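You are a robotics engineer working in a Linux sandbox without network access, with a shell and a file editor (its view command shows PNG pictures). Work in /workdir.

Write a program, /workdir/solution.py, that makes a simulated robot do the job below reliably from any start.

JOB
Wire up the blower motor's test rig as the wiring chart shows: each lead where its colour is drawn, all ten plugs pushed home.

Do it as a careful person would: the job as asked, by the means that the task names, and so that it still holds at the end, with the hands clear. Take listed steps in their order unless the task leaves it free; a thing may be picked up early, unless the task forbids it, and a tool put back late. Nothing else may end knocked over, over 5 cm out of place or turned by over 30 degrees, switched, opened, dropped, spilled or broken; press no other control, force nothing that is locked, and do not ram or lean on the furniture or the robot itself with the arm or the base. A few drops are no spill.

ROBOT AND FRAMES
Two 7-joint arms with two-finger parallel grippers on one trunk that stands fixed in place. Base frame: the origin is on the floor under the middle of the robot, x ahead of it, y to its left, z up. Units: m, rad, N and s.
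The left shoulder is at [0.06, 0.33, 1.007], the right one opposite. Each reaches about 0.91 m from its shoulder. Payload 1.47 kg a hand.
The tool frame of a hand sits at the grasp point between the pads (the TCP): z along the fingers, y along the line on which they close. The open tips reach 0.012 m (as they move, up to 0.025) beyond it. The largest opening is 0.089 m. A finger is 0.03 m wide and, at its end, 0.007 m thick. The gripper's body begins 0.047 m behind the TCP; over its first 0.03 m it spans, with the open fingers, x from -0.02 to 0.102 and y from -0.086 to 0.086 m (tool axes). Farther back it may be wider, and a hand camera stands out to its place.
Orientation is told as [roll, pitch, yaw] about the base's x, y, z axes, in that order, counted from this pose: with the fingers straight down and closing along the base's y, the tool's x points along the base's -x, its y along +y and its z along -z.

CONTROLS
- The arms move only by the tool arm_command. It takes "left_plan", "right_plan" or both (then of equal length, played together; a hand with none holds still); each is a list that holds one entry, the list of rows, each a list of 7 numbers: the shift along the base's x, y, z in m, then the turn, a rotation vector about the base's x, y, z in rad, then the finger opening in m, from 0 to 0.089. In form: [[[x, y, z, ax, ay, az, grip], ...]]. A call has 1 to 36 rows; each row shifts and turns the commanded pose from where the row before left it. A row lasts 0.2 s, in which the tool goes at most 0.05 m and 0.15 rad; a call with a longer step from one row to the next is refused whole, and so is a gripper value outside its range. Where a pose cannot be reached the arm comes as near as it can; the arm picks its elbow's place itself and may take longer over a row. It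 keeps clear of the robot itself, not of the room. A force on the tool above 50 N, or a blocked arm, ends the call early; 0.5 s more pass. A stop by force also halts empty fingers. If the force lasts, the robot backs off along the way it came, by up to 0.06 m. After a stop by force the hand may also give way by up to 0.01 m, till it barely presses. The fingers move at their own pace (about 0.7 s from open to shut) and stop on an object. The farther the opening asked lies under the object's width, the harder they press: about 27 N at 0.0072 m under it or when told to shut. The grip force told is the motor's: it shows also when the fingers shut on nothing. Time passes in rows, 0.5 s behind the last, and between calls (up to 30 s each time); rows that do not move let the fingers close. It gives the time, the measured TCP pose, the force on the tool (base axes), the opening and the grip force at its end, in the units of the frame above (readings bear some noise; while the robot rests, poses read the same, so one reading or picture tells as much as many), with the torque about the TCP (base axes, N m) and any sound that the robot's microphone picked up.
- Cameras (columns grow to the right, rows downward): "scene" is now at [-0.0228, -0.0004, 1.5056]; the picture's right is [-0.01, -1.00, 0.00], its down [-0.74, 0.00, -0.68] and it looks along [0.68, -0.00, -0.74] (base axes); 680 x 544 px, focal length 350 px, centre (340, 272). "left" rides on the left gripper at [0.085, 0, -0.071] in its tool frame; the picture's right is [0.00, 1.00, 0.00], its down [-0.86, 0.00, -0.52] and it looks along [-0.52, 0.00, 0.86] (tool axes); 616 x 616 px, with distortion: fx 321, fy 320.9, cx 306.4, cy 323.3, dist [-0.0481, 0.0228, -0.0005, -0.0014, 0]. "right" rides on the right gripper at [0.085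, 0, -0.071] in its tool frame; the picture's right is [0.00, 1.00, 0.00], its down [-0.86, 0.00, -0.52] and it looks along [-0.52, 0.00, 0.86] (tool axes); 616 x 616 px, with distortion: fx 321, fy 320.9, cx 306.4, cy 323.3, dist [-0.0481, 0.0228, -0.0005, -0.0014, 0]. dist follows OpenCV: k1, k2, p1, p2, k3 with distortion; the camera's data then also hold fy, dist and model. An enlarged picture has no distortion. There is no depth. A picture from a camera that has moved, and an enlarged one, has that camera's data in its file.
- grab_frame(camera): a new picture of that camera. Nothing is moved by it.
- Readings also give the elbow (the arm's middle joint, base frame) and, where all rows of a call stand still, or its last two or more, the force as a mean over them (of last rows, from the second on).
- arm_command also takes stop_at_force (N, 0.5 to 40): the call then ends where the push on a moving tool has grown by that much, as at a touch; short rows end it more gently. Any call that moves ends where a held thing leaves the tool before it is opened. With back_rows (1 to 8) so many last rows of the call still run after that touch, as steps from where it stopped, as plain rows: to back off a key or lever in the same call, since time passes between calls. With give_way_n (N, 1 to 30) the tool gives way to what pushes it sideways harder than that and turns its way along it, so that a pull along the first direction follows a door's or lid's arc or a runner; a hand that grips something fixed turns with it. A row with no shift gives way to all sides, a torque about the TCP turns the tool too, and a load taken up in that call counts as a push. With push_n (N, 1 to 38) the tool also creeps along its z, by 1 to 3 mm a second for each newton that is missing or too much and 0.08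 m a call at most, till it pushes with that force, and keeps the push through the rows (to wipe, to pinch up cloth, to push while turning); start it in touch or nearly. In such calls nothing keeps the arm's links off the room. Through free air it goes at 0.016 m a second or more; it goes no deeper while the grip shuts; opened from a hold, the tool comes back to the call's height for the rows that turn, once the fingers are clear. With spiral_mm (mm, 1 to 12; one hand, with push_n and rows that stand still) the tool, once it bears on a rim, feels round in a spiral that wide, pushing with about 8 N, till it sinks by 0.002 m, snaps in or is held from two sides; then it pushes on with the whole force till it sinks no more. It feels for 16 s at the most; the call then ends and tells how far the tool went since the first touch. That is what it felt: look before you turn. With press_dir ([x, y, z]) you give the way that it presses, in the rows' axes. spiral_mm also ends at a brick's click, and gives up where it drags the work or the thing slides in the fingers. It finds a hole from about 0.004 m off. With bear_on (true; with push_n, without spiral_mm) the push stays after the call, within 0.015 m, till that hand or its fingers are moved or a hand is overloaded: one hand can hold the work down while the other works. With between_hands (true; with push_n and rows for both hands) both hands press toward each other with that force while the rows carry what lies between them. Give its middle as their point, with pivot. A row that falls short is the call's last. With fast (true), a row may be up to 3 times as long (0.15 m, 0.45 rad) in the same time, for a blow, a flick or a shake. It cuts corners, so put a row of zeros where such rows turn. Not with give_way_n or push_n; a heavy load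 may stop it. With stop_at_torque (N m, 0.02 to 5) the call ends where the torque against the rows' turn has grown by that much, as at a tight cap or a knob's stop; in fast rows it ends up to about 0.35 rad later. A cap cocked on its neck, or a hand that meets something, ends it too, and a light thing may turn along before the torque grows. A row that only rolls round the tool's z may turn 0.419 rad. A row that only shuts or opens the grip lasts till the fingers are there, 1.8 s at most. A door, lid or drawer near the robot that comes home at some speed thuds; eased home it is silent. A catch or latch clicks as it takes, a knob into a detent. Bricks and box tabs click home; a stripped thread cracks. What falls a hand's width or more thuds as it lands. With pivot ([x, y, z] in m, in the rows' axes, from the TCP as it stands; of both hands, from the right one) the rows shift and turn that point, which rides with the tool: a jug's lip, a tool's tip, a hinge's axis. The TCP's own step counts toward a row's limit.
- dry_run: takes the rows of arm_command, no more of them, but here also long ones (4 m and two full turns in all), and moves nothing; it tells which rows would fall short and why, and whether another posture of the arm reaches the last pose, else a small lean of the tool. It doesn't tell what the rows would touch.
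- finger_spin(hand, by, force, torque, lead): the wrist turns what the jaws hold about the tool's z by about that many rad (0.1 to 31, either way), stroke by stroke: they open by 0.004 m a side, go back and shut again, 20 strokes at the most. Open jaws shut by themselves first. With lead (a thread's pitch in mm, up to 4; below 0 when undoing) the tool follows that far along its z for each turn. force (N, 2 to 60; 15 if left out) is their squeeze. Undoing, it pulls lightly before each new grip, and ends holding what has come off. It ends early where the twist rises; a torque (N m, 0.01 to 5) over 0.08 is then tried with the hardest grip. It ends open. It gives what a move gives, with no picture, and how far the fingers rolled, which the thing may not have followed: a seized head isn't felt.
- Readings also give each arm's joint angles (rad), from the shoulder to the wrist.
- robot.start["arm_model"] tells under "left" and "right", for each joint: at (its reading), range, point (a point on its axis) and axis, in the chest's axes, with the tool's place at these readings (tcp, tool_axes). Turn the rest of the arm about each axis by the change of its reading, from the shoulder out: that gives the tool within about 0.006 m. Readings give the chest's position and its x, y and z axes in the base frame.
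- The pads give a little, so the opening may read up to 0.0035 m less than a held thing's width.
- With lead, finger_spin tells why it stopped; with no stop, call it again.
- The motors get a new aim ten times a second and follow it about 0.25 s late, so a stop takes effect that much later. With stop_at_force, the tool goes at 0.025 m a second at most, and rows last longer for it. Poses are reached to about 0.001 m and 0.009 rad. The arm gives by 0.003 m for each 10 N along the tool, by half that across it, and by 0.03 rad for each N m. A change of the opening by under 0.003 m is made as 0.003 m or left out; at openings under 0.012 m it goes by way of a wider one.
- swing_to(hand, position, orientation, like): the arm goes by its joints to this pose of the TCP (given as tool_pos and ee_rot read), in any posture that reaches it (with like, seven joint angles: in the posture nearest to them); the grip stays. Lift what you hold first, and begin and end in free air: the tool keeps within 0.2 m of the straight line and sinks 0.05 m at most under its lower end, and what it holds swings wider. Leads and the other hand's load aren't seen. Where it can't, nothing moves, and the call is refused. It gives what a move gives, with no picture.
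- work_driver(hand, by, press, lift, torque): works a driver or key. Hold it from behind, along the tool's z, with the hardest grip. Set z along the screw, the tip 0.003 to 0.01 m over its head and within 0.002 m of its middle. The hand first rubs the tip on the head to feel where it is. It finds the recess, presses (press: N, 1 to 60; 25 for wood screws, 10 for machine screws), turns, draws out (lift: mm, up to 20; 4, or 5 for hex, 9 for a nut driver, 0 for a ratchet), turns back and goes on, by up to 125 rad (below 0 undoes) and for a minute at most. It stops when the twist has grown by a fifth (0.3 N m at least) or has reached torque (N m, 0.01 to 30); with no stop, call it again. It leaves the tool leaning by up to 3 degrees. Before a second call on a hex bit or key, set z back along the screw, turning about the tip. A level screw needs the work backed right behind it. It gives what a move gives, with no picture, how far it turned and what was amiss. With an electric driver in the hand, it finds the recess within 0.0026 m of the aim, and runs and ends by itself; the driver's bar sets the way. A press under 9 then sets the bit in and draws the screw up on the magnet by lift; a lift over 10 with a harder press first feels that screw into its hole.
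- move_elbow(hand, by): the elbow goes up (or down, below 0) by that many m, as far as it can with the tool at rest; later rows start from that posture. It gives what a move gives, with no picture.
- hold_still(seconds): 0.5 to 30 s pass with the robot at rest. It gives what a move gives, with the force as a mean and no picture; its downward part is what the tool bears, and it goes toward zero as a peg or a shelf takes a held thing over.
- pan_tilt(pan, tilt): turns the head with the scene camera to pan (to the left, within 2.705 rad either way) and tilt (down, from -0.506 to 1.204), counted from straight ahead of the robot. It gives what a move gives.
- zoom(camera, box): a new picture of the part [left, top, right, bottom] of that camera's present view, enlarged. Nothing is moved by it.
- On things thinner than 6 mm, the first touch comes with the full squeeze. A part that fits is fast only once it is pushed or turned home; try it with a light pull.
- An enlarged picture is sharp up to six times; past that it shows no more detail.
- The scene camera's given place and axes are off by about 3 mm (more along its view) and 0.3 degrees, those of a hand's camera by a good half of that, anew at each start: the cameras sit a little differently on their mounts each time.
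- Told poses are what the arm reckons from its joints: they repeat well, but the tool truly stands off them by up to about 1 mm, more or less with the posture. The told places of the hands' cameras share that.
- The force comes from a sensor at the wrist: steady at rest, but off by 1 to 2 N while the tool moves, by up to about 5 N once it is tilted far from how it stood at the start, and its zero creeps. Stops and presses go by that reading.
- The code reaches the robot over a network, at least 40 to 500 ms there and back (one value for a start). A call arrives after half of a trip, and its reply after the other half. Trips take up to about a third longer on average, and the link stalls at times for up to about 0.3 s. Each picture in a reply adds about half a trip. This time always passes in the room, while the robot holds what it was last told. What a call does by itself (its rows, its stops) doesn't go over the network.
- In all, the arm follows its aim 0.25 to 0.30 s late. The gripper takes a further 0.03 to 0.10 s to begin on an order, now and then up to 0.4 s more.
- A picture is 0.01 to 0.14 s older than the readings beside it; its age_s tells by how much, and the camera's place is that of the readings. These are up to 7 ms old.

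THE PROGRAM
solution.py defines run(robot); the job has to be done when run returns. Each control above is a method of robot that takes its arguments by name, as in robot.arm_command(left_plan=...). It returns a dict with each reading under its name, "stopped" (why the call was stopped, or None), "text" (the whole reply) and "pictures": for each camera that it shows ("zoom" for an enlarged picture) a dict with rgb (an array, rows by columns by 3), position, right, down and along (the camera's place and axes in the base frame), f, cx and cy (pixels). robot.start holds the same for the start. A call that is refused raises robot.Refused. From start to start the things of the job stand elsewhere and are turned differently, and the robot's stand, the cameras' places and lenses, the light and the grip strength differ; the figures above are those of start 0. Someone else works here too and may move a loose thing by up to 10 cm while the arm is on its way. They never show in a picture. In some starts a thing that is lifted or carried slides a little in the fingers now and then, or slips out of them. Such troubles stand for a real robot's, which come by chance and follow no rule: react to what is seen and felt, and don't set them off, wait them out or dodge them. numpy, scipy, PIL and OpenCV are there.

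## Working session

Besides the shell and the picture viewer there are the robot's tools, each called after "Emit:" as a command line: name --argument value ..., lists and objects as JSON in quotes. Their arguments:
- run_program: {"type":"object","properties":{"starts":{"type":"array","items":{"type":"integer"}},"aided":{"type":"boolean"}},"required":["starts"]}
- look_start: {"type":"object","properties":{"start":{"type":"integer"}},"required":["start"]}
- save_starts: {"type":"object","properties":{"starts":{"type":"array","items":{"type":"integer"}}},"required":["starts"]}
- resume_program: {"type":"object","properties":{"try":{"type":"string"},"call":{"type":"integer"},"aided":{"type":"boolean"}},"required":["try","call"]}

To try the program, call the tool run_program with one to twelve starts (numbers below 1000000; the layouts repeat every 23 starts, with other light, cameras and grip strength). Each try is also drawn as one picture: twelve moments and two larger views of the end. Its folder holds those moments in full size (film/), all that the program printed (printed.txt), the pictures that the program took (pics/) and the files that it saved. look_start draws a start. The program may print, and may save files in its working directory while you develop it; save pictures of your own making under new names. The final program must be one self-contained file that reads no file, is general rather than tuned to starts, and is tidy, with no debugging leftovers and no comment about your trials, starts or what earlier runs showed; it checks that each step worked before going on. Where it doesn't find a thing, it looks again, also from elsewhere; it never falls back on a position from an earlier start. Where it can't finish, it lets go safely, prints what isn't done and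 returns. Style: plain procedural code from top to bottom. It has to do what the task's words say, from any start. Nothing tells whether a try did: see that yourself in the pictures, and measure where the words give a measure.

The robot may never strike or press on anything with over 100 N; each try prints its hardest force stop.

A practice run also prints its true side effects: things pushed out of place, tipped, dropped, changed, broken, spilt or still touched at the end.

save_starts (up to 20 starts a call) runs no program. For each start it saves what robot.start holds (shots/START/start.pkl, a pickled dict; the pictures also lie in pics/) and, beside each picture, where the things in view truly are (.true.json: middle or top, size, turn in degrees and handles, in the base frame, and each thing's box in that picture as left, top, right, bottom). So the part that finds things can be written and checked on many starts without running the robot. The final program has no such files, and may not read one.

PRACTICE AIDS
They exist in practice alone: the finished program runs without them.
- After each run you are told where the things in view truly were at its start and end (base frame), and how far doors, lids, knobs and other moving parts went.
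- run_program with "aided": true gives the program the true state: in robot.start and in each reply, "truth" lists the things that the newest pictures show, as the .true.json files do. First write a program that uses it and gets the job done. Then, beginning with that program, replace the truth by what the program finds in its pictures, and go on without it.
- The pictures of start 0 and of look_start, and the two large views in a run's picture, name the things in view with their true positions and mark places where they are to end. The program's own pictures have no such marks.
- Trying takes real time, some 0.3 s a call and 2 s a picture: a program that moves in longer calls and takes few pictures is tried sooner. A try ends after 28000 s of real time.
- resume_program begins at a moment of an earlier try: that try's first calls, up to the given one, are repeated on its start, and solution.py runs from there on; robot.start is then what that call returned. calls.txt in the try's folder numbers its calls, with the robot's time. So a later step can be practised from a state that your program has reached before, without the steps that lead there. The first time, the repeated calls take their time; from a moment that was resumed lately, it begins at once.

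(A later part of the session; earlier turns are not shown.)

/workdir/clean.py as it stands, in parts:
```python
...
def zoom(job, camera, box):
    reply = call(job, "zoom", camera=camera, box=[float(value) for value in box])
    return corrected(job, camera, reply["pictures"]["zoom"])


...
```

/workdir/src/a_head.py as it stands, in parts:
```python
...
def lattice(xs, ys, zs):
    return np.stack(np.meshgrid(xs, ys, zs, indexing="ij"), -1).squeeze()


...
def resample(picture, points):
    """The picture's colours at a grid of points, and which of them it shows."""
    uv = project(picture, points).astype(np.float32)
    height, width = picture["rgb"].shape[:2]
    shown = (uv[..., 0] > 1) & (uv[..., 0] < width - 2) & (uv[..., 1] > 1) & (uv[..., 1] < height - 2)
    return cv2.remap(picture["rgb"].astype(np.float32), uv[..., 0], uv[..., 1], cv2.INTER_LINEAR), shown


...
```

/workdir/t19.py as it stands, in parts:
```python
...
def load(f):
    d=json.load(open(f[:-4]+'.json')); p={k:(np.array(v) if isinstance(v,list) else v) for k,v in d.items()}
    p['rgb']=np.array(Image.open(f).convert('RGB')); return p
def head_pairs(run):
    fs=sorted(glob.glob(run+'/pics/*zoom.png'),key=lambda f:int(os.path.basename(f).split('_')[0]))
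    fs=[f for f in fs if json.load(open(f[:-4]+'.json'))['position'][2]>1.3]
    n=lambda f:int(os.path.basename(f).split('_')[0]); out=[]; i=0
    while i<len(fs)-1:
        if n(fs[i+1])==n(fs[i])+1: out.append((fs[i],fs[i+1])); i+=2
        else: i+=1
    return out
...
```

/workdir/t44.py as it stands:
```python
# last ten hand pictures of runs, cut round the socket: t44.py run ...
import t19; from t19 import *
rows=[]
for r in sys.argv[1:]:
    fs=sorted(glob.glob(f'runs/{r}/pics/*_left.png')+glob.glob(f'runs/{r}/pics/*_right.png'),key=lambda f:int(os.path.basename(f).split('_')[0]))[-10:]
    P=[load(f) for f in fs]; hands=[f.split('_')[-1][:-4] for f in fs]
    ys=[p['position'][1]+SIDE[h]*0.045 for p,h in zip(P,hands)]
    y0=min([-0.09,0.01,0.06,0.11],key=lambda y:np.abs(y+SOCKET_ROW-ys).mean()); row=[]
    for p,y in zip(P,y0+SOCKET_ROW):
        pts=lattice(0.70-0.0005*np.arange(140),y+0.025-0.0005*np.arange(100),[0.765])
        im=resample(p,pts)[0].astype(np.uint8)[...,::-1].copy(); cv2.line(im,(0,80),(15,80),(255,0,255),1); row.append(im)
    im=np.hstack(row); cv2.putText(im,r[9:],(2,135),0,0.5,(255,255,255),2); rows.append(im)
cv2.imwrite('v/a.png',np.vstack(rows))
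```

```bash
cd /workdir && python3 t44.py 039_start1003 039_start1006 039_start1007 039_start1012 && cp v/a.png v/b.png; cat > t47.py <<'E'
# attempts of a clean run, from calls.txt: t47.py run ...
import sys
for r in sys.argv[1:]:
    L=[l.split() for l in open(f'runs/{r}/calls.txt')]; N=[l[3] for l in L]
    st=[i for i in range(30,len(N)-1) if N[i]=='zoom' and N[i+1]=='zoom']+[len(N)]
    out=[]
    for a,b in zip(st,st[1:]):
        s=N[a+2:b]; z,h,g=s.count('zoom'),s.count('hold_still'),s.count('grab_frame')
        out.append(('S' if (z,h)==(2,1) else 'm' if (z,h)==(0,0) else f'[{a+1}:z{z}h{h}]')+('+chk' if g>9 else ''))
    print(r[4:],' '.join(out))
E
python3 t47.py $(cd runs; ls -d 032_* 039_*); cat t27.py | head -30
```

```text
start207 S S S S S S S S S S+chk
start208 m S S m S S S S S S m S S+chk
start209 S S S S S S S S S S+chk
start210 S S S [158:z3h2] S S S S S S+chk
start211 S S S [156:z3h2] S S m S S m S S+chk
start212 [36:z3h2] S S S S S S S [376:z3h2] S+chk
start213 S S S S S S S S m S S+chk
start214 m S [96:z3h2] S S S S S S m m m S S+chk
start215 S S S S S S S S S S+chk
start216 S S S S S S S S S [409:z3h3]+chk
start217 S S S S S S m S S m m S S+chk
start218 S m m m m S S S S S S S S S+chk
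start1001 S m m m m m [142:z3h8]+chk m m m S S S S S S S m S S+chk
start1002 S S S S S S S S m S S+chk
start1003 S S S S [195:z3h2] S S [331:z3h1]+chk S S S+chk
start1004 S S S S S S S S S S+chk
start1005 S S [116:z3h3] S S S S S [377:z3h2] S+chk
start1006 S S S S S S S S S S+chk
start1007 S S S S S S S S S S+chk
start1008 S S S S S S m S S m S S+chk
start1009 S S S S S S S S m m S S+chk
start1010 S S S m S S S S S S S+chk
start1011 S S [116:z3h2] m S S S S S m S S+chk
start1012 S S S S S S S S S S+chk
# head view RGB + labels: t27.py run:call ...
import t19; from t19 import *
PAL=np.array([(0,0,255),(0,220,255),(0,170,0),(255,80,0),(0,0,0),(200,200,200),(110,110,110)],np.uint8)
def head_view(pair,job):
    pics=[load(f) for f in pair]
    for p in pics: p['position']=p['position']+job['bias']['scene']
    it=iter(pics); t19.head_picture=lambda job,pts: next(it); return bench_view(job)
def view_of(run,call):
    run='runs/'+run; f=f'{run}/job_{int(call):04d}.pkl'; job=pickle.load(open(f,'rb'))
    P=head_pairs(run); J=sorted(glob.glob(run+'/job_*.pkl'))
    return job,head_view(P[len(P)-len(J)+J.index(f)],job)
if __name__=='__main__':
    rows=[]; lab='-l' in sys.argv
    for a in [b.split(':')[0]+':'+c for b in sys.argv[1:] if b[0]!="-" for c in b.split(':')[1].split(',')]:
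        job,v=view_of(*a.split(':')); s=np.s_[40:440,0:1600] if "-w" in sys.argv else np.s_[60:360,200:1400]
        im=np.uint8(np.clip(v['tint'][...,::-1]*170,0,255)); L=PAL[v['labels']].copy()
        for p in loose_plugs(v):
            q=cells_of(v,[p['place'],p['place']+0.035*heading(p['yaw'])]).astype(int)[:,::-1]
            cv2.arrowedLine(L if lab else im,tuple(map(int,q[0])),tuple(map(int,q[1])),(255,0,255),1)
        im=im[s][::-1,::-1].copy(); cv2.putText(im,a,(5,22),0,0.8,(0,0,255),2)
        rows.append(im if lab else cv2.resize(im,(800,200),interpolation=cv2.INTER_AREA))
        if lab: rows.append(L[s][::-1,::-1])
    if not lab:
        if len(rows)%2: rows.append(rows[0]*0)
        rows=[np.hstack(rows[i:i+2]) for i in range(0,len(rows),2)]
    cv2.imwrite('v/a.png',np.vstack(rows))
```

View /workdir/v/b.png

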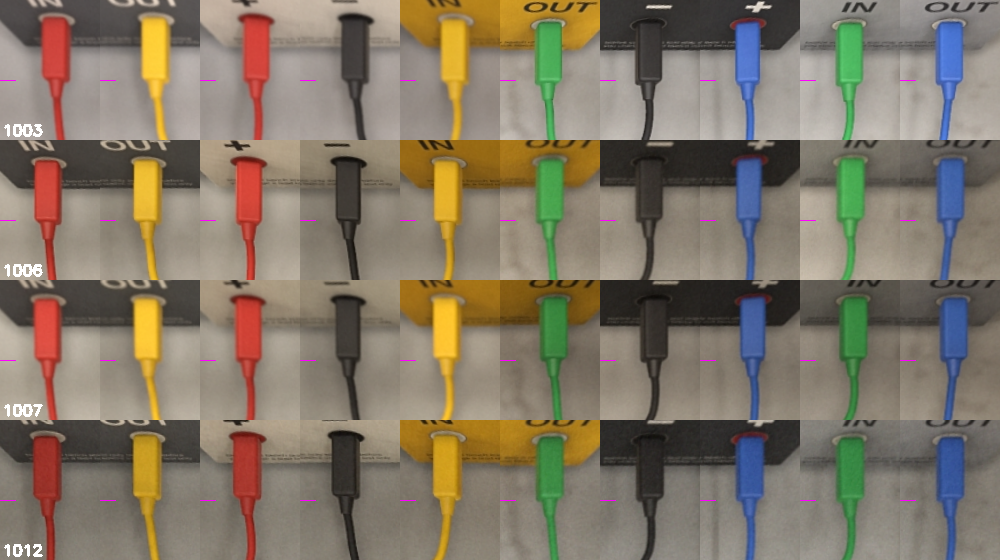

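```bash
cd /workdir && grep -n "def head_pairs" -A8 t19.py; cat > t48.py <<'E'
# head views of a clean run: t48.py run first last
import t19; from t19 import *
run='runs/'+sys.argv[1]; P=head_pairs(run); rows=[]
for k in range(int(sys.argv[2]),min(len(P),int(sys.argv[3]))):
    pts=lattice(0.76-0.0016*np.arange(210),0.62-0.0016*np.arange(750),[0.72])
    (a,sa),(b,sb)=(resample(load(f),pts) for f in P[k])
    im=np.where(sa[...,None],a,b).astype(np.uint8)[...,::-1].copy()
    cv2.putText(im,f'{k} '+os.path.basename(P[k][0])[:3],(5,20),0,0.7,(0,0,255),2); rows.append(im)
if len(rows)%2: rows.append(rows[0]*0)
cv2.imwrite('v/a.png',np.vstack([np.hstack(rows[i:i+2]) for i in range(0,len(rows),2)]))
E
python3 t48.py 039_start1001 2 14
```

```text
8:def head_pairs(run):
9-    fs=sorted(glob.glob(run+'/pics/*zoom.png'),key=lambda f:int(os.path.basename(f).split('_')[0]))
10-    fs=[f for f in fs if json.load(open(f[:-4]+'.json'))['position'][2]>1.3]
11-    n=lambda f:int(os.path.basename(f).split('_')[0]); out=[]; i=0
12-    while i<len(fs)-1:
13-        if n(fs[i+1])==n(fs[i])+1: out.append((fs[i],fs[i+1])); i+=2
14-        else: i+=1
15-    return out
16-def flat(pair,cell=0.0015):
```

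View /workdir/v/a.png

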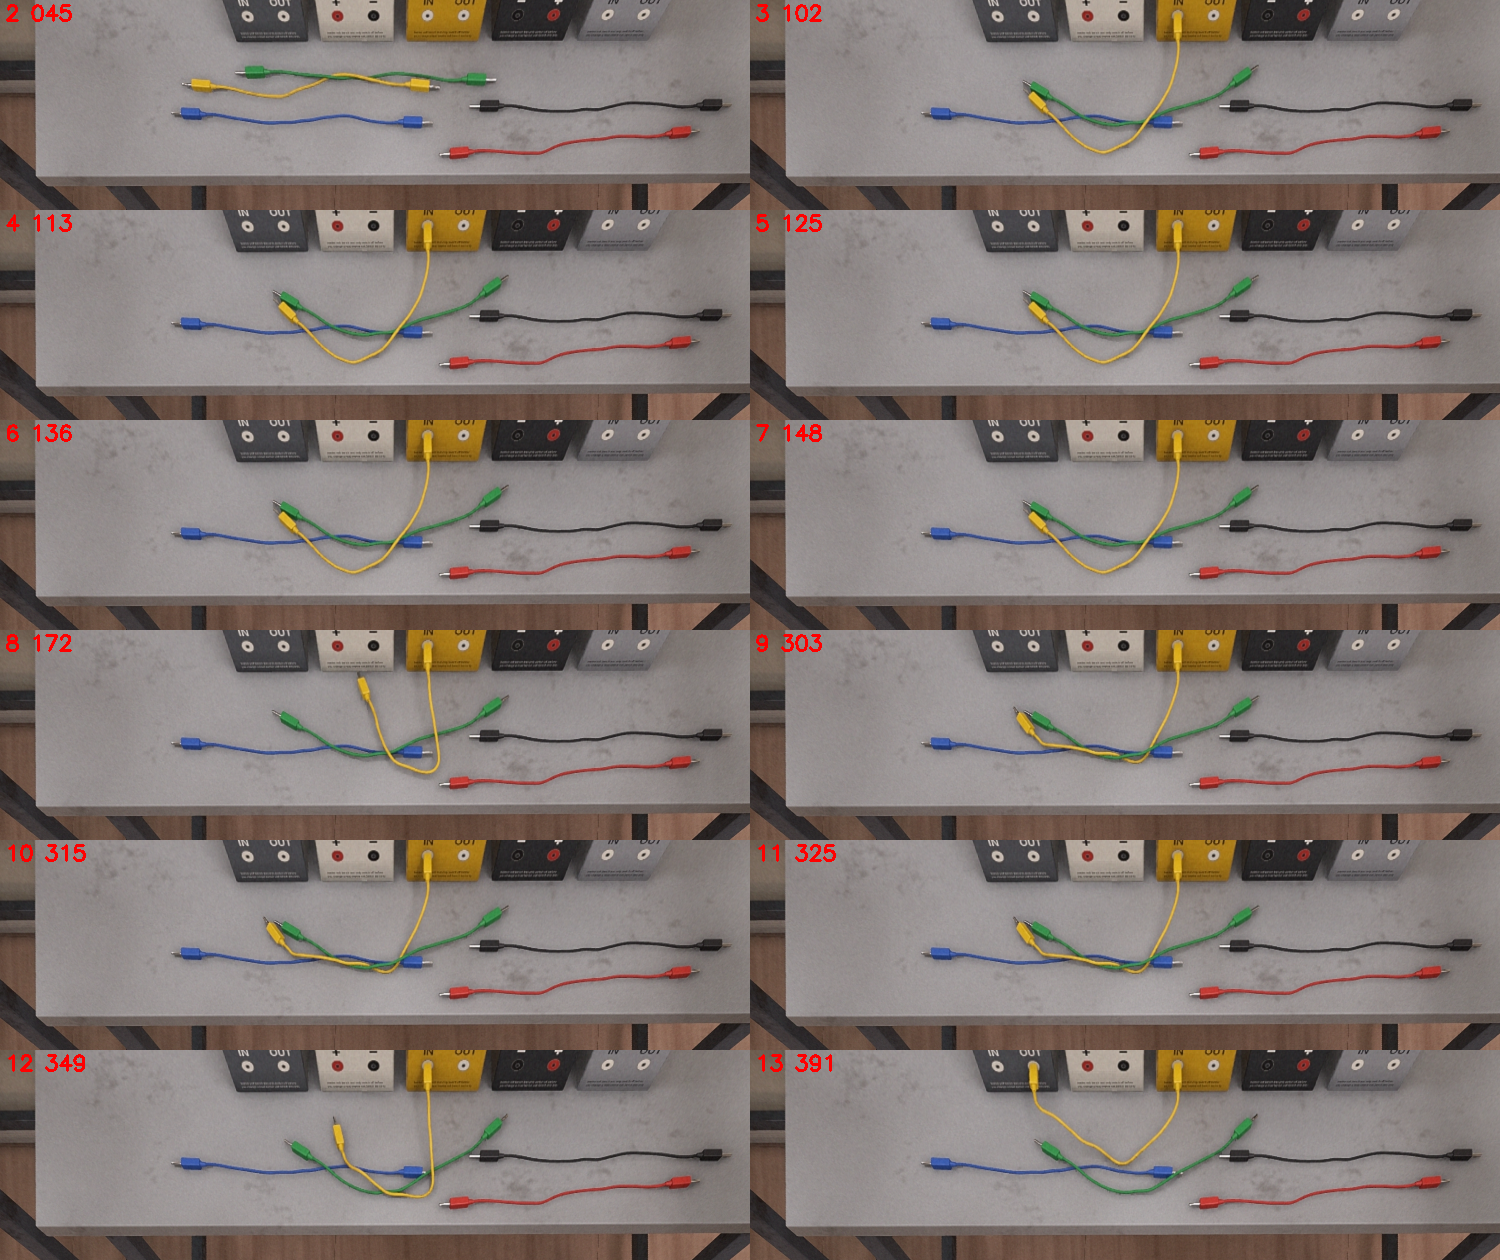

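```bash
cd /workdir && cat > t49.py <<'E'
# hold zooms of a clean run between picture numbers: t49.py run:first:last ...
import t19; from t19 import *
rows=[]
for a in sys.argv[1:]:
    r,lo,hi=a.split(':'); n=lambda f:int(os.path.basename(f).split('_')[0])
    fs=[f for f in sorted(glob.glob(f'runs/{r}/pics/*zoom.png'),key=n) if int(lo)<=n(f)<=int(hi) and json.load(open(f[:-4]+'.json'))['position'][2]<1.3]
    row=[]
    for f in fs[:5]:
        im=cv2.resize(cv2.imread(f),(280,280)); cv2.putText(im,f'{r[9:]} {n(f)}',(5,20),0,0.6,(0,0,255),2); row.append(im)
    rows.append(np.hstack(row+[np.zeros((280,280,3),np.uint8)]*(5-len(row))))
cv2.imwrite('v/b.png',np.vstack(rows))
E
python3 t49.py 039_start1001:172:400 039_start1003:365:470; python3 t48.py 039_start1003 9 11; sed -n 331,375p runs/039_start1003/calls.txt | awk '{printf "%s %.1f %s; ", $1, $2-p, substr($4,1,3); p=$2}'
```

```text
331 779.7 zoo; 332 0.6 zoo; 333 1.1 dry; 334 3.0 arm; 335 0.4 gra; 336 1.7 arm; 337 0.4 gra; 338 1.3 arm; 339 0.4 gra; 340 0.9 dry; 341 1.3 arm; 342 3.0 arm; 343 2.2 arm; 344 1.3 arm; 345 1.7 arm; 346 0.4 zoo; 347 2.6 arm; 348 1.3 arm; 349 2.7 arm; 350 0.4 zoo; 351 3.9 arm; 352 2.2 arm; 353 1.5 hol; 354 1.4 arm; 355 1.5 arm; 356 1.5 arm; 357 1.5 arm; 358 1.4 arm; 359 1.5 arm; 360 1.3 arm; 361 2.9 arm; 362 3.6 arm; 363 0.4 zoo; 364 4.0 arm; 365 2.2 arm; 366 3.8 arm; 367 1.4 arm; 368 9.9 arm; 369 2.7 arm; 370 2.8 arm; 371 0.4 gra; 372 1.5 arm; 373 0.3 gra; 374 1.5 arm; 375 0.4 gra; 
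```

View /workdir/v/b.png

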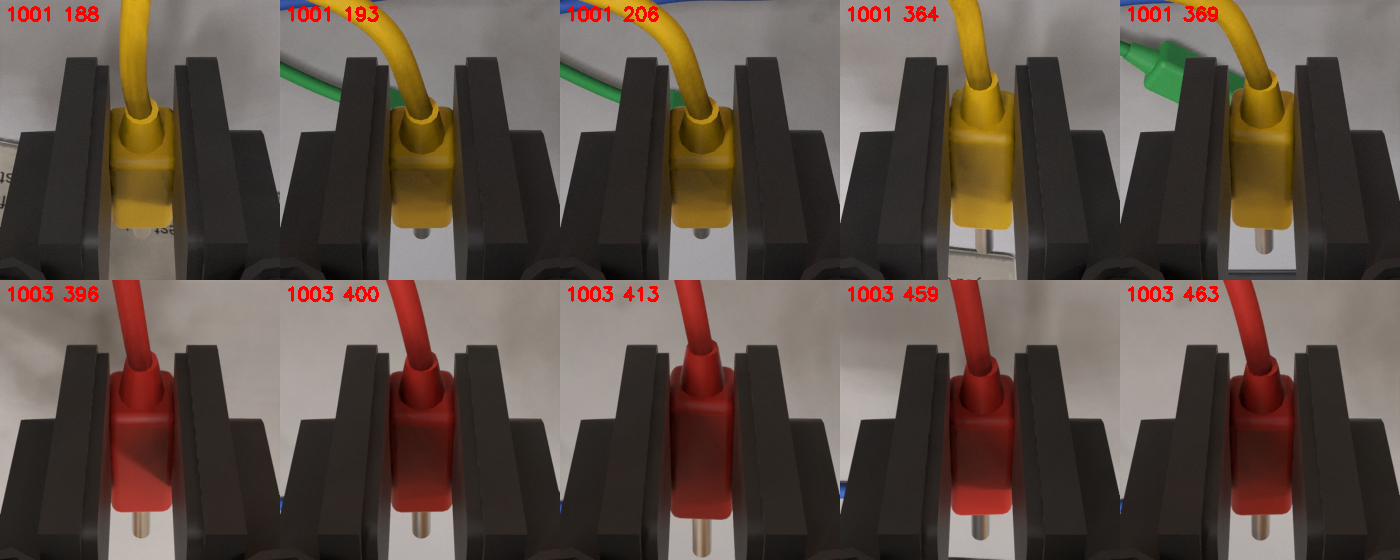

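View /workdir/v/a.png

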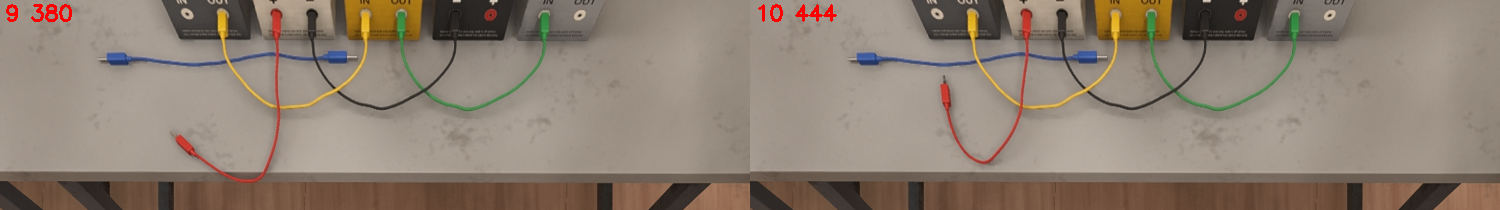

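Emit:
run_program --starts '[1013,1014,1015,1016,1017,1018,1019,1020,1021,1022,1023]'

```text
start 1013: the program ran to its end; ended at 1007 s after 490 calls; force stops 0; side effects: none; picture: runs/040_start1013/film.png
truly, at the start (base frame, m): green test lead middle [0.533, 0.137, 0.723]; green plug middle [0.541, 0.321, 0.726], turned -3.0 degrees; green plug middle [0.524, -0.046, 0.726], turned 177.0 degrees; red test lead middle [0.666, -0.325, 0.723]; red plug middle [0.639, -0.143, 0.726], turned 9.0 degrees; red plug middle [0.694, -0.506, 0.726], turned -172.0 degrees; blue test lead middle [0.576, 0.128, 0.723]; blue plug middle [0.577, 0.311, 0.726], turned -1.0 degrees; blue plug middle [0.574, -0.056, 0.726], turned 179.0 degrees; black test lead middle [0.589, -0.334, 0.723]; black plug middle [0.586, -0.15, 0.726], turned 1.0 degrees; black plug middle [0.592, -0.517, 0.726], turned -179.0 degrees; yellow test lead middle [0.648, 0.228, 0.723]; yellow plug middle [0.634, 0.411, 0.726], turned 4.0 degrees; yellow plug middle [0.662, 0.045, 0.726], turned -176.0 degrees
truly, at the end (base frame, m): green test lead middle [0.6, -0.22, 0.751]; red test lead middle [0.586, 0.144, 0.75]; red plug middle [0.683, 0.207, 0.765], turned -90.0 degrees; red plug middle [0.683, 0.072, 0.765], turned -90.0 degrees; blue test lead middle [0.624, -0.355, 0.755]; blue plug middle [0.683, -0.387, 0.765], turned -90.0 degrees; black test lead middle [0.6, -0.086, 0.75]; black plug middle [0.683, 0.018, 0.765], turned -90.0 degrees; yellow test lead middle [0.6, 0.052, 0.753]; yellow plug middle [0.683, 0.153, 0.765], turned -90.0 degrees; yellow plug middle [0.683, -0.063, 0.765], turned -90.0 degrees
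All ten plugs are home.

start 1014: the program ran to its end; ended at 1226 s after 552 calls; force stops 0; side effects: none; picture: runs/040_start1014/film.png
truly, at the start (base frame, m): green test lead middle [0.54, 0.3, 0.723]; green plug middle [0.564, 0.482, 0.726], turned -7.0 degrees; green plug middle [0.517, 0.118, 0.726], turned 173.0 degrees; red test lead middle [0.603, -0.109, 0.723]; red plug middle [0.657, 0.066, 0.726], turned -17.0 degrees; red plug middle [0.55, -0.285, 0.726], turned 163.0 degrees; blue test lead middle [0.682, 0.324, 0.723]; blue plug middle [0.646, 0.144, 0.726], turned 169.0 degrees; black test lead middle [0.611, -0.255, 0.723]; black plug middle [0.65, -0.076, 0.726], turned -12.0 degrees; black plug middle [0.573, -0.434, 0.726], turned 168.0 degrees; yellow test lead middle [0.598, 0.203, 0.723]; yellow plug middle [0.646, 0.38, 0.726], turned -15.0 degrees; yellow plug middle [0.551, 0.025, 0.726], turned 165.0 degrees
truly, at the end (base frame, m): green test lead middle [0.6, -0.121, 0.75]; green plug middle [0.683, -0.017, 0.765], turned -90.0 degrees; green plug middle [0.683, -0.233, 0.765], turned -90.0 degrees; red test lead middle [0.586, 0.244, 0.747]; red plug middle [0.683, 0.172, 0.765], turned -90.0 degrees; red plug middle [0.682, 0.307, 0.765], turned -90.0 degrees; blue test lead middle [0.586, -0.214, 0.75]; blue plug middle [0.683, -0.152, 0.765], turned -90.0 degrees; blue plug middle [0.683, -0.287, 0.765], turned -104.0 degrees; black test lead middle [0.598, 0.01, 0.754]; black plug middle [0.683, 0.118, 0.765], turned -90.0 degrees; black plug middle [0.683, -0.098, 0.765], turned -90.0 degrees; yellow test lead middle [0.6, 0.145, 0.749]; yellow plug middle [0.683, 0.253, 0.765], turned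 -90.0 degrees; yellow plug middle [0.683, 0.037, 0.765], turned -90.0 degrees
All ten plugs are home.

start 1015: the program ran to its end; ended at 1118 s after 459 calls; force stops 0; side effects: none; picture: runs/040_start1015/film.png
truly, at the start (base frame, m): green test lead middle [0.592, 0.135, 0.723]; green plug middle [0.538, 0.31, 0.726], turned 16.0 degrees; green plug middle [0.643, -0.041, 0.726], turned -166.0 degrees; red test lead middle [0.619, -0.293, 0.723]; red plug middle [0.653, -0.113, 0.726], turned -4.0 degrees; red plug middle [0.577, -0.472, 0.726], turned 170.0 degrees; blue test lead middle [0.616, 0.238, 0.723]; blue plug middle [0.574, 0.414, 0.726], turned 6.0 degrees; blue plug middle [0.658, 0.063, 0.726], turned -175.0 degrees; black test lead middle [0.663, -0.287, 0.724]; black plug middle [0.59, -0.119, 0.726], turned 30.0 degrees; black plug middle [0.7, -0.464, 0.726], turned -172.0 degrees; yellow test lead middle [0.62, 0.257, 0.724]; yellow plug middle [0.636, 0.438, 0.726], turned -2.0 degrees; yellow plug middle [0.554, 0.092, 0.726], turned 145.0 degrees
truly, at the end (base frame, m): green test lead middle [0.6, -0.12, 0.75]; green plug middle [0.683, -0.017, 0.765], turned -90.0 degrees; green plug middle [0.683, -0.233, 0.765], turned -90.0 degrees; red test lead middle [0.586, 0.24, 0.749]; red plug middle [0.683, 0.307, 0.765], turned -70.0 degrees; red plug middle [0.683, 0.172, 0.765], turned -90.0 degrees; blue test lead middle [0.584, -0.214, 0.75]; blue plug middle [0.682, -0.152, 0.765], turned -90.0 degrees; blue plug middle [0.683, -0.287, 0.765], turned -134.0 degrees; black test lead middle [0.598, 0.01, 0.753]; black plug middle [0.683, 0.118, 0.765], turned -90.0 degrees; black plug middle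 [0.683, -0.098, 0.765], turned -90.0 degrees; yellow test lead middle [0.6, 0.15, 0.751]; yellow plug middle [0.683, 0.253, 0.765], turned -90.0 degrees; yellow plug middle [0.683, 0.037, 0.765], turned -90.0 degrees
All ten plugs are home.

start 1016: the program ran to its end; ended at 952 s after 470 calls; force stops 0; side effects: none; picture: runs/040_start1016/film.png
truly, at the start (base frame, m): green test lead middle [0.622, 0.035, 0.723]; green plug middle [0.636, 0.218, 0.726], turned -4.0 degrees; green plug middle [0.607, -0.148, 0.726], turned 175.0 degrees; red test lead middle [0.64, -0.22, 0.724]; red plug middle [0.663, -0.039, 0.726], turned -10.0 degrees; red plug middle [0.61, -0.401, 0.726], turned 169.0 degrees; blue test lead middle [0.616, 0.207, 0.723]; blue plug middle [0.666, 0.383, 0.726], turned -16.0 degrees; blue plug middle [0.565, 0.031, 0.726], turned 164.0 degrees; black test lead middle [0.64, -0.344, 0.723]; black plug middle [0.667, -0.164, 0.726], turned -18.0 degrees; black plug middle [0.629, -0.526, 0.726], turned 175.0 degrees; yellow test lead middle [0.68, 0.255, 0.723]; yellow plug middle [0.719, 0.435, 0.726], turned -10.0 degrees; yellow plug middle [0.659, 0.073, 0.726], turned -180.0 degrees
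truly, at the end (base frame, m): green test lead middle [0.601, -0.22, 0.75]; green plug middle [0.683, -0.333, 0.765], turned -90.0 degrees; red test lead middle [0.587, 0.144, 0.747]; red plug middle [0.683, 0.207, 0.765], turned -90.0 degrees; red plug middle [0.683, 0.072, 0.765], turned -90.0 degrees; blue test lead middle [0.63, -0.356, 0.756]; blue plug middle [0.683, -0.252, 0.765], turned -90.0 degrees; blue plug middle [0.683, -0.387, 0.765], turned -90.0 degrees; black test lead middle [0.598, -0.09, 0.752]; black plug middle [0.683, 0.018, 0.765], turned -90.0 degrees; black plug middle [0.683, -0.198, 0.765], turned -90.0 degrees; yellow test lead middle [0.601, 0.05, 0.749]; yellow plug middle [0.683, 0.153, 0.765], turned -90.0 degrees; yellow plug middle [0.683, -0.063, 0.765], turned -90.0 degrees
All ten plugs are home.

start 1017: the program ran to its end; ended at 992 s after 467 calls; force stops 0; side effects: none; picture: runs/040_start1017/film.png
truly, at the start (base frame, m): green test lead middle [0.631, 0.136, 0.723]; green plug middle [0.63, 0.32, 0.726], turned 0.0 degrees; green plug middle [0.633, -0.047, 0.726], turned -180.0 degrees; red test lead middle [0.608, -0.296, 0.723]; red plug middle [0.646, -0.116, 0.726], turned -10.0 degrees; red plug middle [0.576, -0.477, 0.726], turned 176.0 degrees; blue test lead middle [0.599, 0.31, 0.723]; blue plug middle [0.606, 0.493, 0.726], turned -2.0 degrees; blue plug middle [0.595, 0.127, 0.726], turned 178.0 degrees; black test lead middle [0.594, -0.303, 0.724]; black plug middle [0.551, -0.128, 0.726], turned 3.0 degrees; black plug middle [0.656, -0.475, 0.726], turned -163.0 degrees; yellow test lead middle [0.583, 0.21, 0.724]; yellow plug middle [0.625, 0.387, 0.726],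 turned -14.0 degrees; yellow plug middle [0.541, 0.031, 0.726], turned 166.0 degrees
truly, at the end (base frame, m): green test lead middle [0.599, -0.125, 0.75]; green plug middle [0.683, -0.017, 0.765], turned -90.0 degrees; green plug middle [0.683, -0.233, 0.765], turned -90.0 degrees; red test lead middle [0.586, 0.24, 0.749]; red plug middle [0.683, 0.307, 0.765], turned -88.0 degrees; red plug middle [0.683, 0.172, 0.765], turned -90.0 degrees; blue test lead middle [0.585, -0.214, 0.749]; blue plug middle [0.683, -0.152, 0.765], turned -90.0 degrees; blue plug middle [0.683, -0.287, 0.765], turned -2.0 degrees; black test lead middle [0.598, 0.01, 0.753]; black plug middle [0.683, 0.118, 0.765], turned -90.0 degrees; black plug middle [0.683, -0.098, 0.765], turned -90.0 degrees; yellow test lead middle [0.6, 0.146, 0.75]; yellow plug middle [0.683, 0.253, 0.765], turned -90.0 degrees; yellow plug middle [0.683, 0.037, 0.765], turned -90.0 degrees
All ten plugs are home.

start 1018: the program ran to its end; ended at 1090 s after 483 calls; force stops 0; side effects: none; picture: runs/040_start1018/film.png
truly, at the start (base frame, m): green test lead middle [0.525, 0.359, 0.723]; green plug middle [0.549, 0.541, 0.726], turned -9.0 degrees; green plug middle [0.508, 0.177, 0.726], turned 176.0 degrees; red test lead middle [0.57, -0.219, 0.723]; red plug middle [0.53, -0.04, 0.726], turned 13.0 degrees; red plug middle [0.611, -0.398, 0.726], turned -167.0 degrees; blue test lead middle [0.592, 0.288, 0.723]; blue plug middle [0.567, 0.461, 0.726], turned 25.0 degrees; blue plug middle [0.519, 0.133, 0.726], turned 137.0 degrees; black test lead middle [0.664, -0.179, 0.723]; black plug middle [0.636, 0.003, 0.726], turned 9.0 degrees; black plug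 middle [0.692, -0.36, 0.726], turned -171.0 degrees; yellow test lead middle [0.665, 0.281, 0.723]; yellow plug middle [0.697, 0.462, 0.726], turned -10.0 degrees; yellow plug middle [0.632, 0.1, 0.726], turned 170.0 degrees
truly, at the end (base frame, m): green test lead middle [0.601, -0.069, 0.75]; green plug middle [0.683, 0.033, 0.765], turned -90.0 degrees; red test lead middle [0.586, 0.294, 0.747]; red plug middle [0.683, 0.357, 0.765], turned -90.0 degrees; blue test lead middle [0.586, -0.163, 0.75]; black test lead middle [0.599, 0.061, 0.749]; black plug middle [0.683, 0.168, 0.765], turned -90.0 degrees; black plug middle [0.683, -0.048, 0.765], turned -90.0 degrees; yellow test lead middle [0.6, 0.2, 0.753]; yellow plug middle [0.683, 0.087, 0.765], turned -90.0 degrees
All ten plugs are home.

start 1019: the program ran to its end; ended at 1133 s after 573 calls; force stops 0; side effects: none; picture: runs/040_start1019/film.png
truly, at the start (base frame, m): green test lead middle [0.528, 0.337, 0.723]; green plug middle [0.533, 0.52, 0.726], turned -2.0 degrees; green plug middle [0.523, 0.153, 0.726], turned 178.0 degrees; red test lead middle [0.622, -0.165, 0.723]; red plug middle [0.642, 0.018, 0.726], turned -6.0 degrees; red plug middle [0.603, -0.347, 0.726], turned 174.0 degrees; blue test lead middle [0.647, 0.433, 0.723]; blue plug middle [0.634, 0.616, 0.726], turned 4.0 degrees; blue plug middle [0.658, 0.25, 0.726], turned -176.0 degrees; black test lead middle [0.603, -0.047, 0.723]; black plug middle [0.649, 0.131, 0.726], turned -14.0 degrees; black plug middle [0.558, -0.225, 0.726], turned 166.0 degrees; yellow test lead middle [0.589, 0.321, 0.723]; yellow plug middle [0.595, 0.504, 0.726], turned 1.0 degrees; yellow plug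 middle [0.563, 0.14, 0.726], turned 169.0 degrees
truly, at the end (base frame, m): green test lead middle [0.598, -0.025, 0.753]; green plug middle [0.683, 0.083, 0.765], turned -90.0 degrees; red test lead middle [0.586, 0.344, 0.75]; red plug middle [0.683, 0.407, 0.765], turned -90.0 degrees; red plug middle [0.683, 0.272, 0.765], turned -90.0 degrees; blue test lead middle [0.585, -0.116, 0.747]; blue plug middle [0.682, -0.052, 0.765], turned -90.0 degrees; black test lead middle [0.601, 0.116, 0.75]; black plug middle [0.683, 0.002, 0.765], turned -90.0 degrees; yellow test lead middle [0.598, 0.245, 0.752]; yellow plug middle [0.683, 0.137, 0.765], turned -90.0 degrees; yellow plug middle [0.683, 0.353, 0.765], turned -90.0 degrees
All ten plugs are home.

start 1020: the program ran to its end; ended at 1171 s after 509 calls; force stops 0; side effects: none; picture: runs/040_start1020/film.png
truly, at the start (base frame, m): green test lead middle [0.531, 0.418, 0.723]; green plug middle [0.548, 0.601, 0.726], turned -5.0 degrees; green plug middle [0.514, 0.235, 0.726], turned 175.0 degrees; red test lead middle [0.59, -0.191, 0.724]; red plug middle [0.602, -0.009, 0.726], turned -4.0 degrees; red plug middle [0.575, -0.374, 0.726], turned 175.0 degrees; blue test lead middle [0.549, 0.305, 0.723]; blue plug middle [0.543, 0.489, 0.726], turned 2.0 degrees; blue plug middle [0.556, 0.122, 0.726], turned -178.0 degrees; black test lead middle [0.584, -0.133, 0.723]; black plug middle [0.642, 0.042, 0.726], turned -18.0 degrees; black plug middle [0.533, -0.309, 0.726], turned 169.0 degrees; yellow test lead middle [0.661, 0.433, 0.723]; yellow plug middle [0.691, 0.614, 0.726], turned -10.0 degrees; yellow plug middle [0.63, 0.252, 0.726], turned 170.0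 degrees
truly, at the end (base frame, m): green test lead middle [0.6, -0.025, 0.75]; green plug middle [0.683, -0.133, 0.765], turned -90.0 degrees; green plug middle [0.683, 0.083, 0.765], turned -90.0 degrees; red test lead middle [0.586, 0.344, 0.746]; red plug middle [0.683, 0.272, 0.765], turned -90.0 degrees; red plug middle [0.683, 0.407, 0.765], turned -90.0 degrees; blue test lead middle [0.586, -0.115, 0.748]; blue plug middle [0.683, -0.187, 0.765], turned -90.0 degrees; blue plug middle [0.683, -0.052, 0.765], turned -90.0 degrees; black test lead middle [0.599, 0.11, 0.752]; black plug middle [0.683, 0.218, 0.765], turned -90.0 degrees; black plug middle [0.683, 0.002, 0.765], turned -90.0 degrees; yellow test lead middle [0.598, 0.246, 0.753]; yellow plug middle [0.683, 0.137, 0.765], turned -90.0 degrees; yellow plug middle [0.683, 0.353, 0.765], turned -90.0 degrees
All ten plugs are home.

start 1021: the program ran to its end; ended at 995 s after 473 calls; force stops 0; side effects: none; picture: runs/040_start1021/film.png
truly, at the start (base frame, m): green test lead middle [0.519, 0.297, 0.723]; green plug middle [0.518, 0.48, 0.726], turned 0.0 degrees; green plug middle [0.52, 0.113, 0.726], turned -180.0 degrees; red test lead middle [0.634, -0.202, 0.724]; red plug middle [0.659, -0.02, 0.726], turned -5.0 degrees; red plug middle [0.61, -0.383, 0.726], turned 178.0 degrees; blue test lead middle [0.574, 0.336, 0.723]; blue plug middle [0.584, 0.519, 0.726], turned -3.0 degrees; blue plug middle [0.563, 0.153, 0.726], turned 177.0 degrees; black test lead middle [0.609, -0.182, 0.723]; black plug middle [0.568, -0.005, 0.726], turned 11.0 degrees; black plug middle [0.665, -0.356, 0.726], turned -163.0 degrees; yellow test lead middle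 [0.611, 0.221, 0.723]; yellow plug middle [0.609, 0.405, 0.726], turned 1.0 degrees; yellow plug middle [0.613, 0.038, 0.726], turned -179.0 degrees
truly, at the end (base frame, m): green test lead middle [0.598, -0.076, 0.752]; green plug middle [0.683, -0.183, 0.765], turned -90.0 degrees; green plug middle [0.683, 0.033, 0.765], turned -90.0 degrees; red test lead middle [0.63, 0.325, 0.757]; red plug middle [0.684, 0.357, 0.765], turned -90.0 degrees; red plug middle [0.683, 0.222, 0.765], turned -90.0 degrees; blue test lead middle [0.586, -0.164, 0.746]; blue plug middle [0.683, -0.102, 0.765], turned -90.0 degrees; blue plug middle [0.683, -0.237, 0.765], turned -90.0 degrees; black test lead middle [0.601, 0.065, 0.751]; black plug middle [0.683, 0.168, 0.765], turned -90.0 degrees; black plug middle [0.683, -0.048, 0.765], turned -90.0 degrees; yellow test lead middle [0.601, 0.2, 0.75]; yellow plug middle [0.683, 0.303, 0.765], turned -90.0 degrees; yellow plug middle [0.683, 0.087, 0.765], turned -90.0 degrees
All ten plugs are home.

start 1022: the program ran to its end; ended at 1174 s after 510 calls; force stops 0; side effects: none; picture: runs/040_start1022/film.png
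truly, at the start (base frame, m): green test lead middle [0.595, 0.332, 0.723]; green plug middle [0.635, 0.511, 0.726], turned -13.0 degrees; green plug middle [0.553, 0.154, 0.726], turned 165.0 degrees; red test lead middle [0.617, -0.195, 0.723]; red plug middle [0.607, -0.012, 0.726], turned 3.0 degrees; red plug middle [0.627, -0.378, 0.726], turned -177.0 degrees; blue test lead middle [0.557, 0.25, 0.723]; blue plug middle [0.548, 0.434, 0.726], turned 3.0 degrees; blue plug middle [0.566, 0.067, 0.726], turned -177.0 degrees; black test lead middle [0.635, -0.296, 0.723]; black plug middle [0.64, -0.112, 0.726], turned -1.0 degrees; black plug middle [0.631, -0.479, 0.726], turned 179.0 degrees; yellow test lead middle [0.651, 0.249, 0.723]; yellow plug middle [0.695, 0.427, 0.726], turned -14.0 degrees; yellow plug middle [0.608, 0.071, 0.726], turned 166.0 degrees
truly, at the end (base frame, m): green test lead middle [0.6, -0.121, 0.75]; green plug middle [0.683, -0.017, 0.765], turned -90.0 degrees; green plug middle [0.683, -0.233, 0.765], turned -90.0 degrees; red test lead middle [0.586, 0.241, 0.748]; red plug middle [0.683, 0.307, 0.765], turned -88.0 degrees; red plug middle [0.683, 0.172, 0.765], turned -90.0 degrees; blue test lead middle [0.586, -0.214, 0.749]; blue plug middle [0.683, -0.152, 0.765], turned -90.0 degrees; blue plug middle [0.683, -0.287, 0.765], turned -60.0 degrees; black test lead middle [0.598, 0.01, 0.753]; black plug middle [0.683, 0.118, 0.765], turned -90.0 degrees; black plug middle [0.683, -0.098, 0.765], turned -90.0 degrees; yellow test lead middle [0.6, 0.146, 0.75]; yellow plug middle [0.683, 0.253, 0.765], turned -90.0 degrees; yellow plug middle [0.683, 0.037, 0.765], turned -90.0 degrees
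All ten plugs are home.

start 1023: the program ran to its end; ended at 1085 s after 536 calls; force stops 0; side effects: none; picture: runs/040_start1023/film.png
truly, at the start (base frame, m): green test lead middle [0.637, 0.219, 0.723]; green plug middle [0.659, 0.401, 0.726], turned -7.0 degrees; green plug middle [0.616, 0.037, 0.726], turned 173.0 degrees; red test lead middle [0.628, -0.089, 0.723]; red plug middle [0.655, 0.092, 0.726], turned -8.0 degrees; red plug middle [0.602, -0.271, 0.726], turned 172.0 degrees; blue test lead middle [0.569, 0.274, 0.723]; blue plug middle [0.573, 0.456, 0.726], turned -4.0 degrees; blue plug middle [0.571, 0.092, 0.726], turned 178.0 degrees; black test lead middle [0.546, -0.214, 0.723]; black plug middle [0.576, -0.032, 0.726], turned -9.0 degrees; black plug middle [0.516, -0.395, 0.726], turned 171.0 degrees; yellow test lead middle [0.565, 0.213, 0.724]; yellow plug middle [0.605, 0.392, 0.726], turned -14.0 degrees; yellow plug middle [0.531, 0.033, 0.726], turned 169.0 degrees
truly, at the end (base frame, m): green test lead middle [0.599, -0.075, 0.749]; green plug middle [0.683, 0.033, 0.765], turned -90.0 degrees; red test lead middle [0.629, 0.325, 0.757]; red plug middle [0.683, 0.357, 0.765], turned -90.0 degrees; blue test lead middle [0.586, -0.164, 0.75]; black test lead middle [0.599, 0.06, 0.751]; black plug middle [0.683, 0.168, 0.765], turned -90.0 degrees; black plug middle [0.683, -0.048, 0.765], turned -90.0 degrees; yellow test lead middle [0.602, 0.202, 0.75]; yellow plug middle [0.683, 0.303, 0.765], turned -90.0 degrees; yellow plug middle [0.683, 0.087, 0.765], turned -90.0 degrees
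All ten plugs are home.
```

```bash
cd /workdir && python3 t44.py 040_start1013 040_start1016 040_start1018 040_start1019 040_start1023; python3 t47.py $(cd runs; ls -d 040_*); cmp solution.py runs/040_start1023/solution.py && cmp solution.py runs/039_start1001/solution.py && echo same; grep -n "open(\|truth\|pickle\|print(" solution.py
```

```text
start1013 m S S S S S S S S m S S+chk
start1014 [36:z3h0]+chk S m m m S S S S S S S S S+chk
start1015 S S S S S S S S S S+chk
start1016 S S S S S S S S m S S+chk
start1017 S S S S S S S S S S+chk
start1018 S S S S S S S S m S S+chk
start1019 m S S S S S S S S m m m m m S S+chk
start1020 [36:z1h0]+chk S S S S S S S S S S+chk
start1021 S S S S S S S S S S+chk
start1022 S S S S S S m S S m m S S+chk
start1023 S [77:z1h0]+chk m m S S S S S S S S S+chk
same
1314:        print(f"Stopped, as the robot refused a call: {refusal}")
1320:        print("Not done: the rig or its chart was not found, so nothing is wired.")
1324:    print("Not done: " + ", ".join(missing) if missing else "All ten plugs are home.")
```

View /workdir/v/a.png

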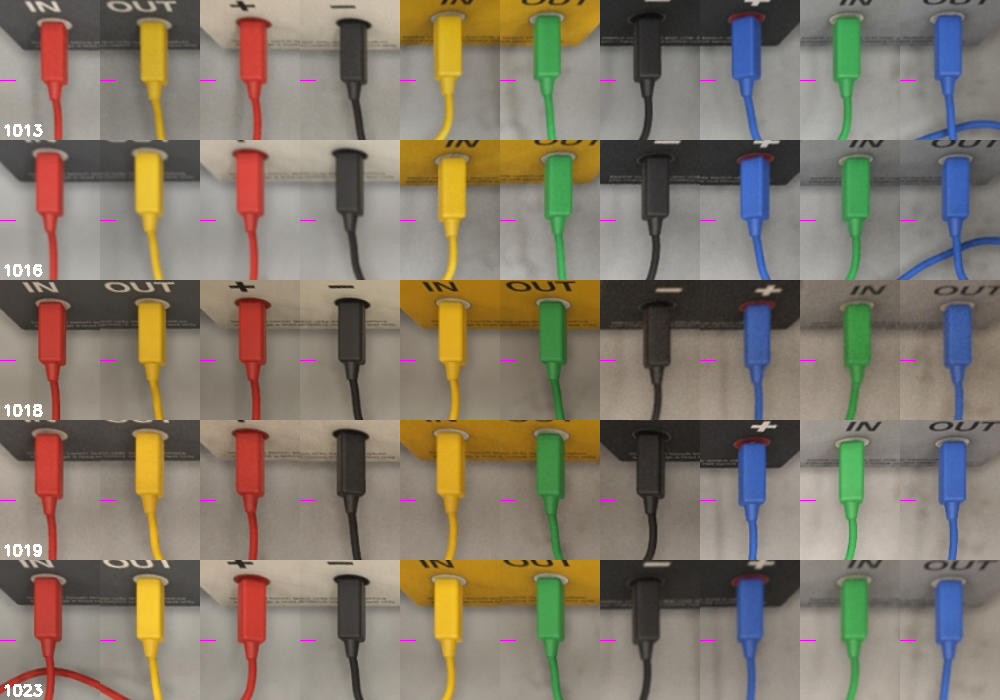

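```bash
cd /workdir && for a in 1014:44:68 1020:44:62 1023:85:103; do IFS=: read s lo hi <<<"$a"; echo "== $s"; sed -n ${lo},${hi}p runs/040_start$s/calls.txt | awk '{printf "%s %.1f %s; ", $1, $2-p, substr($4,1,3); p=$2}'; echo; done; python3 t49.py 040_start1014:45:90 040_start1020:45:85 040_start1023:90:130; python3 t48.py 040_start1014 2 4; cp v/a.png v/c1.png; python3 t48.py 040_start1020 2 4; cp v/a.png v/c2.png; python3 t48.py 040_start1023 3 5; python3 -c "
import cv2,numpy as np
b=cv2.imread('v/b.png')[:,:840]; b=cv2.resize(b,(630,630))
a=np.vstack([cv2.imread(f'v/{n}.png') for n in ('c1','c2','a')])
cv2.imwrite('v/a.png',a); cv2.imwrite('v/b.png',b)"
```

```text
== 1014
44 69.8 gra; 45 0.9 dry; 46 0.9 arm; 47 2.9 arm; 48 2.2 arm; 49 1.2 arm; 50 1.6 arm; 51 0.2 zoo; 52 2.5 arm; 53 16.6 arm; 54 14.2 arm; 55 4.0 arm; 56 5.8 arm; 57 6.0 arm; 58 5.9 arm; 59 0.2 zoo; 60 3.9 arm; 61 1.0 arm; 62 3.6 arm; 63 0.2 zoo; 64 3.7 arm; 65 2.3 arm; 66 3.2 arm; 67 1.2 arm; 68 10.0 arm; 
== 1020
44 79.0 gra; 45 1.0 dry; 46 1.5 arm; 47 3.1 arm; 48 2.2 arm; 49 1.4 arm; 50 1.8 arm; 51 0.4 zoo; 52 2.8 arm; 53 3.5 arm; 54 1.6 arm; 55 6.5 arm; 56 4.6 arm; 57 2.7 arm; 58 0.4 gra; 59 2.4 arm; 60 0.4 gra; 61 1.7 arm; 62 0.4 gra; 
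== 1023
85 179.5 gra; 86 0.8 dry; 87 1.2 arm; 88 2.8 arm; 89 2.1 arm; 90 1.1 arm; 91 1.5 arm; 92 0.1 zoo; 93 1.8 arm; 94 1.5 arm; 95 8.2 arm; 96 3.5 arm; 97 3.1 arm; 98 0.1 gra; 99 2.1 arm; 100 0.1 gra; 101 1.3 arm; 102 0.1 gra; 103 1.3 arm; 
```

View /workdir/v/a.png

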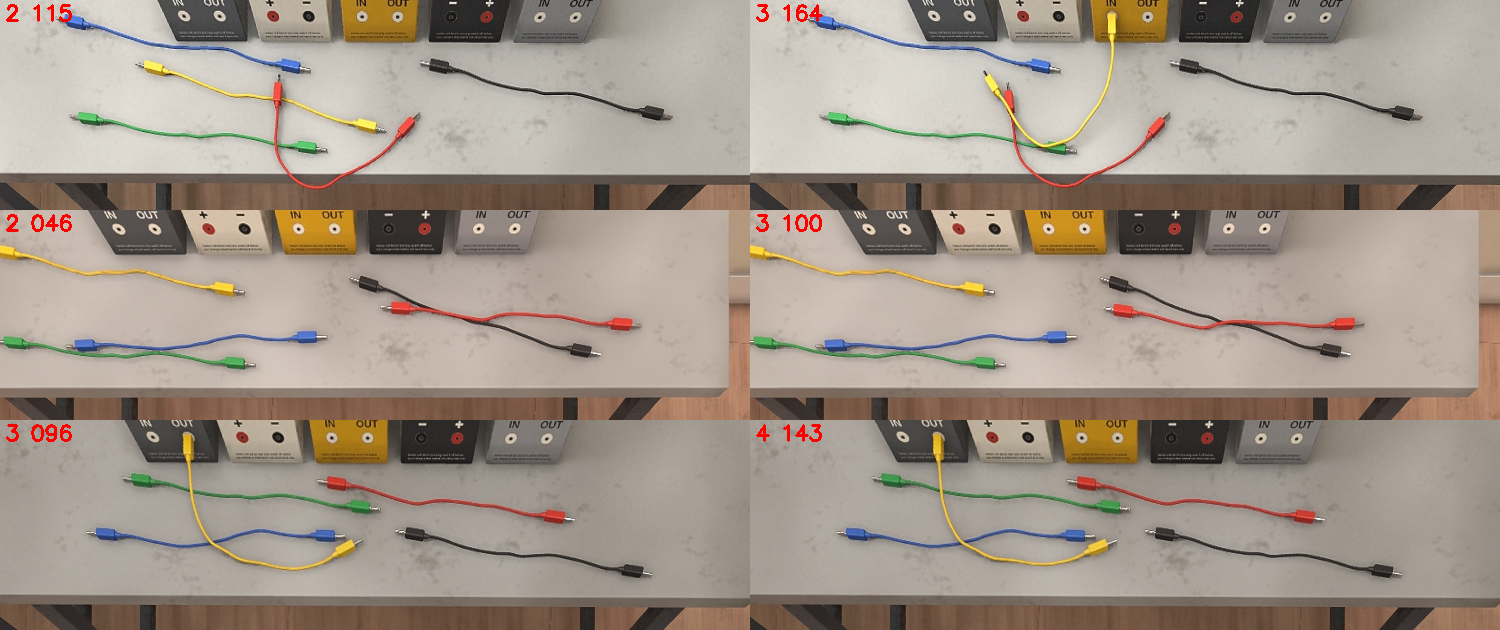

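View /workdir/v/b.png

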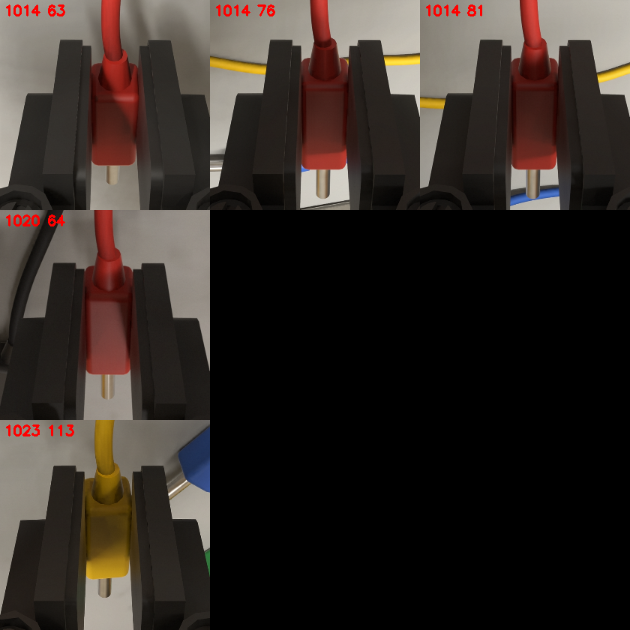

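```bash
cd /workdir && cp solution.py final_v039.py && cat > solution.py <<'E'
def run(robot):
    print("\n".join(line for line in robot.start["text"].split("\n") if any(k in line for k in ("tool_pos", "finger", "stop", "heard"))))
E
```

```text
(no output)
```

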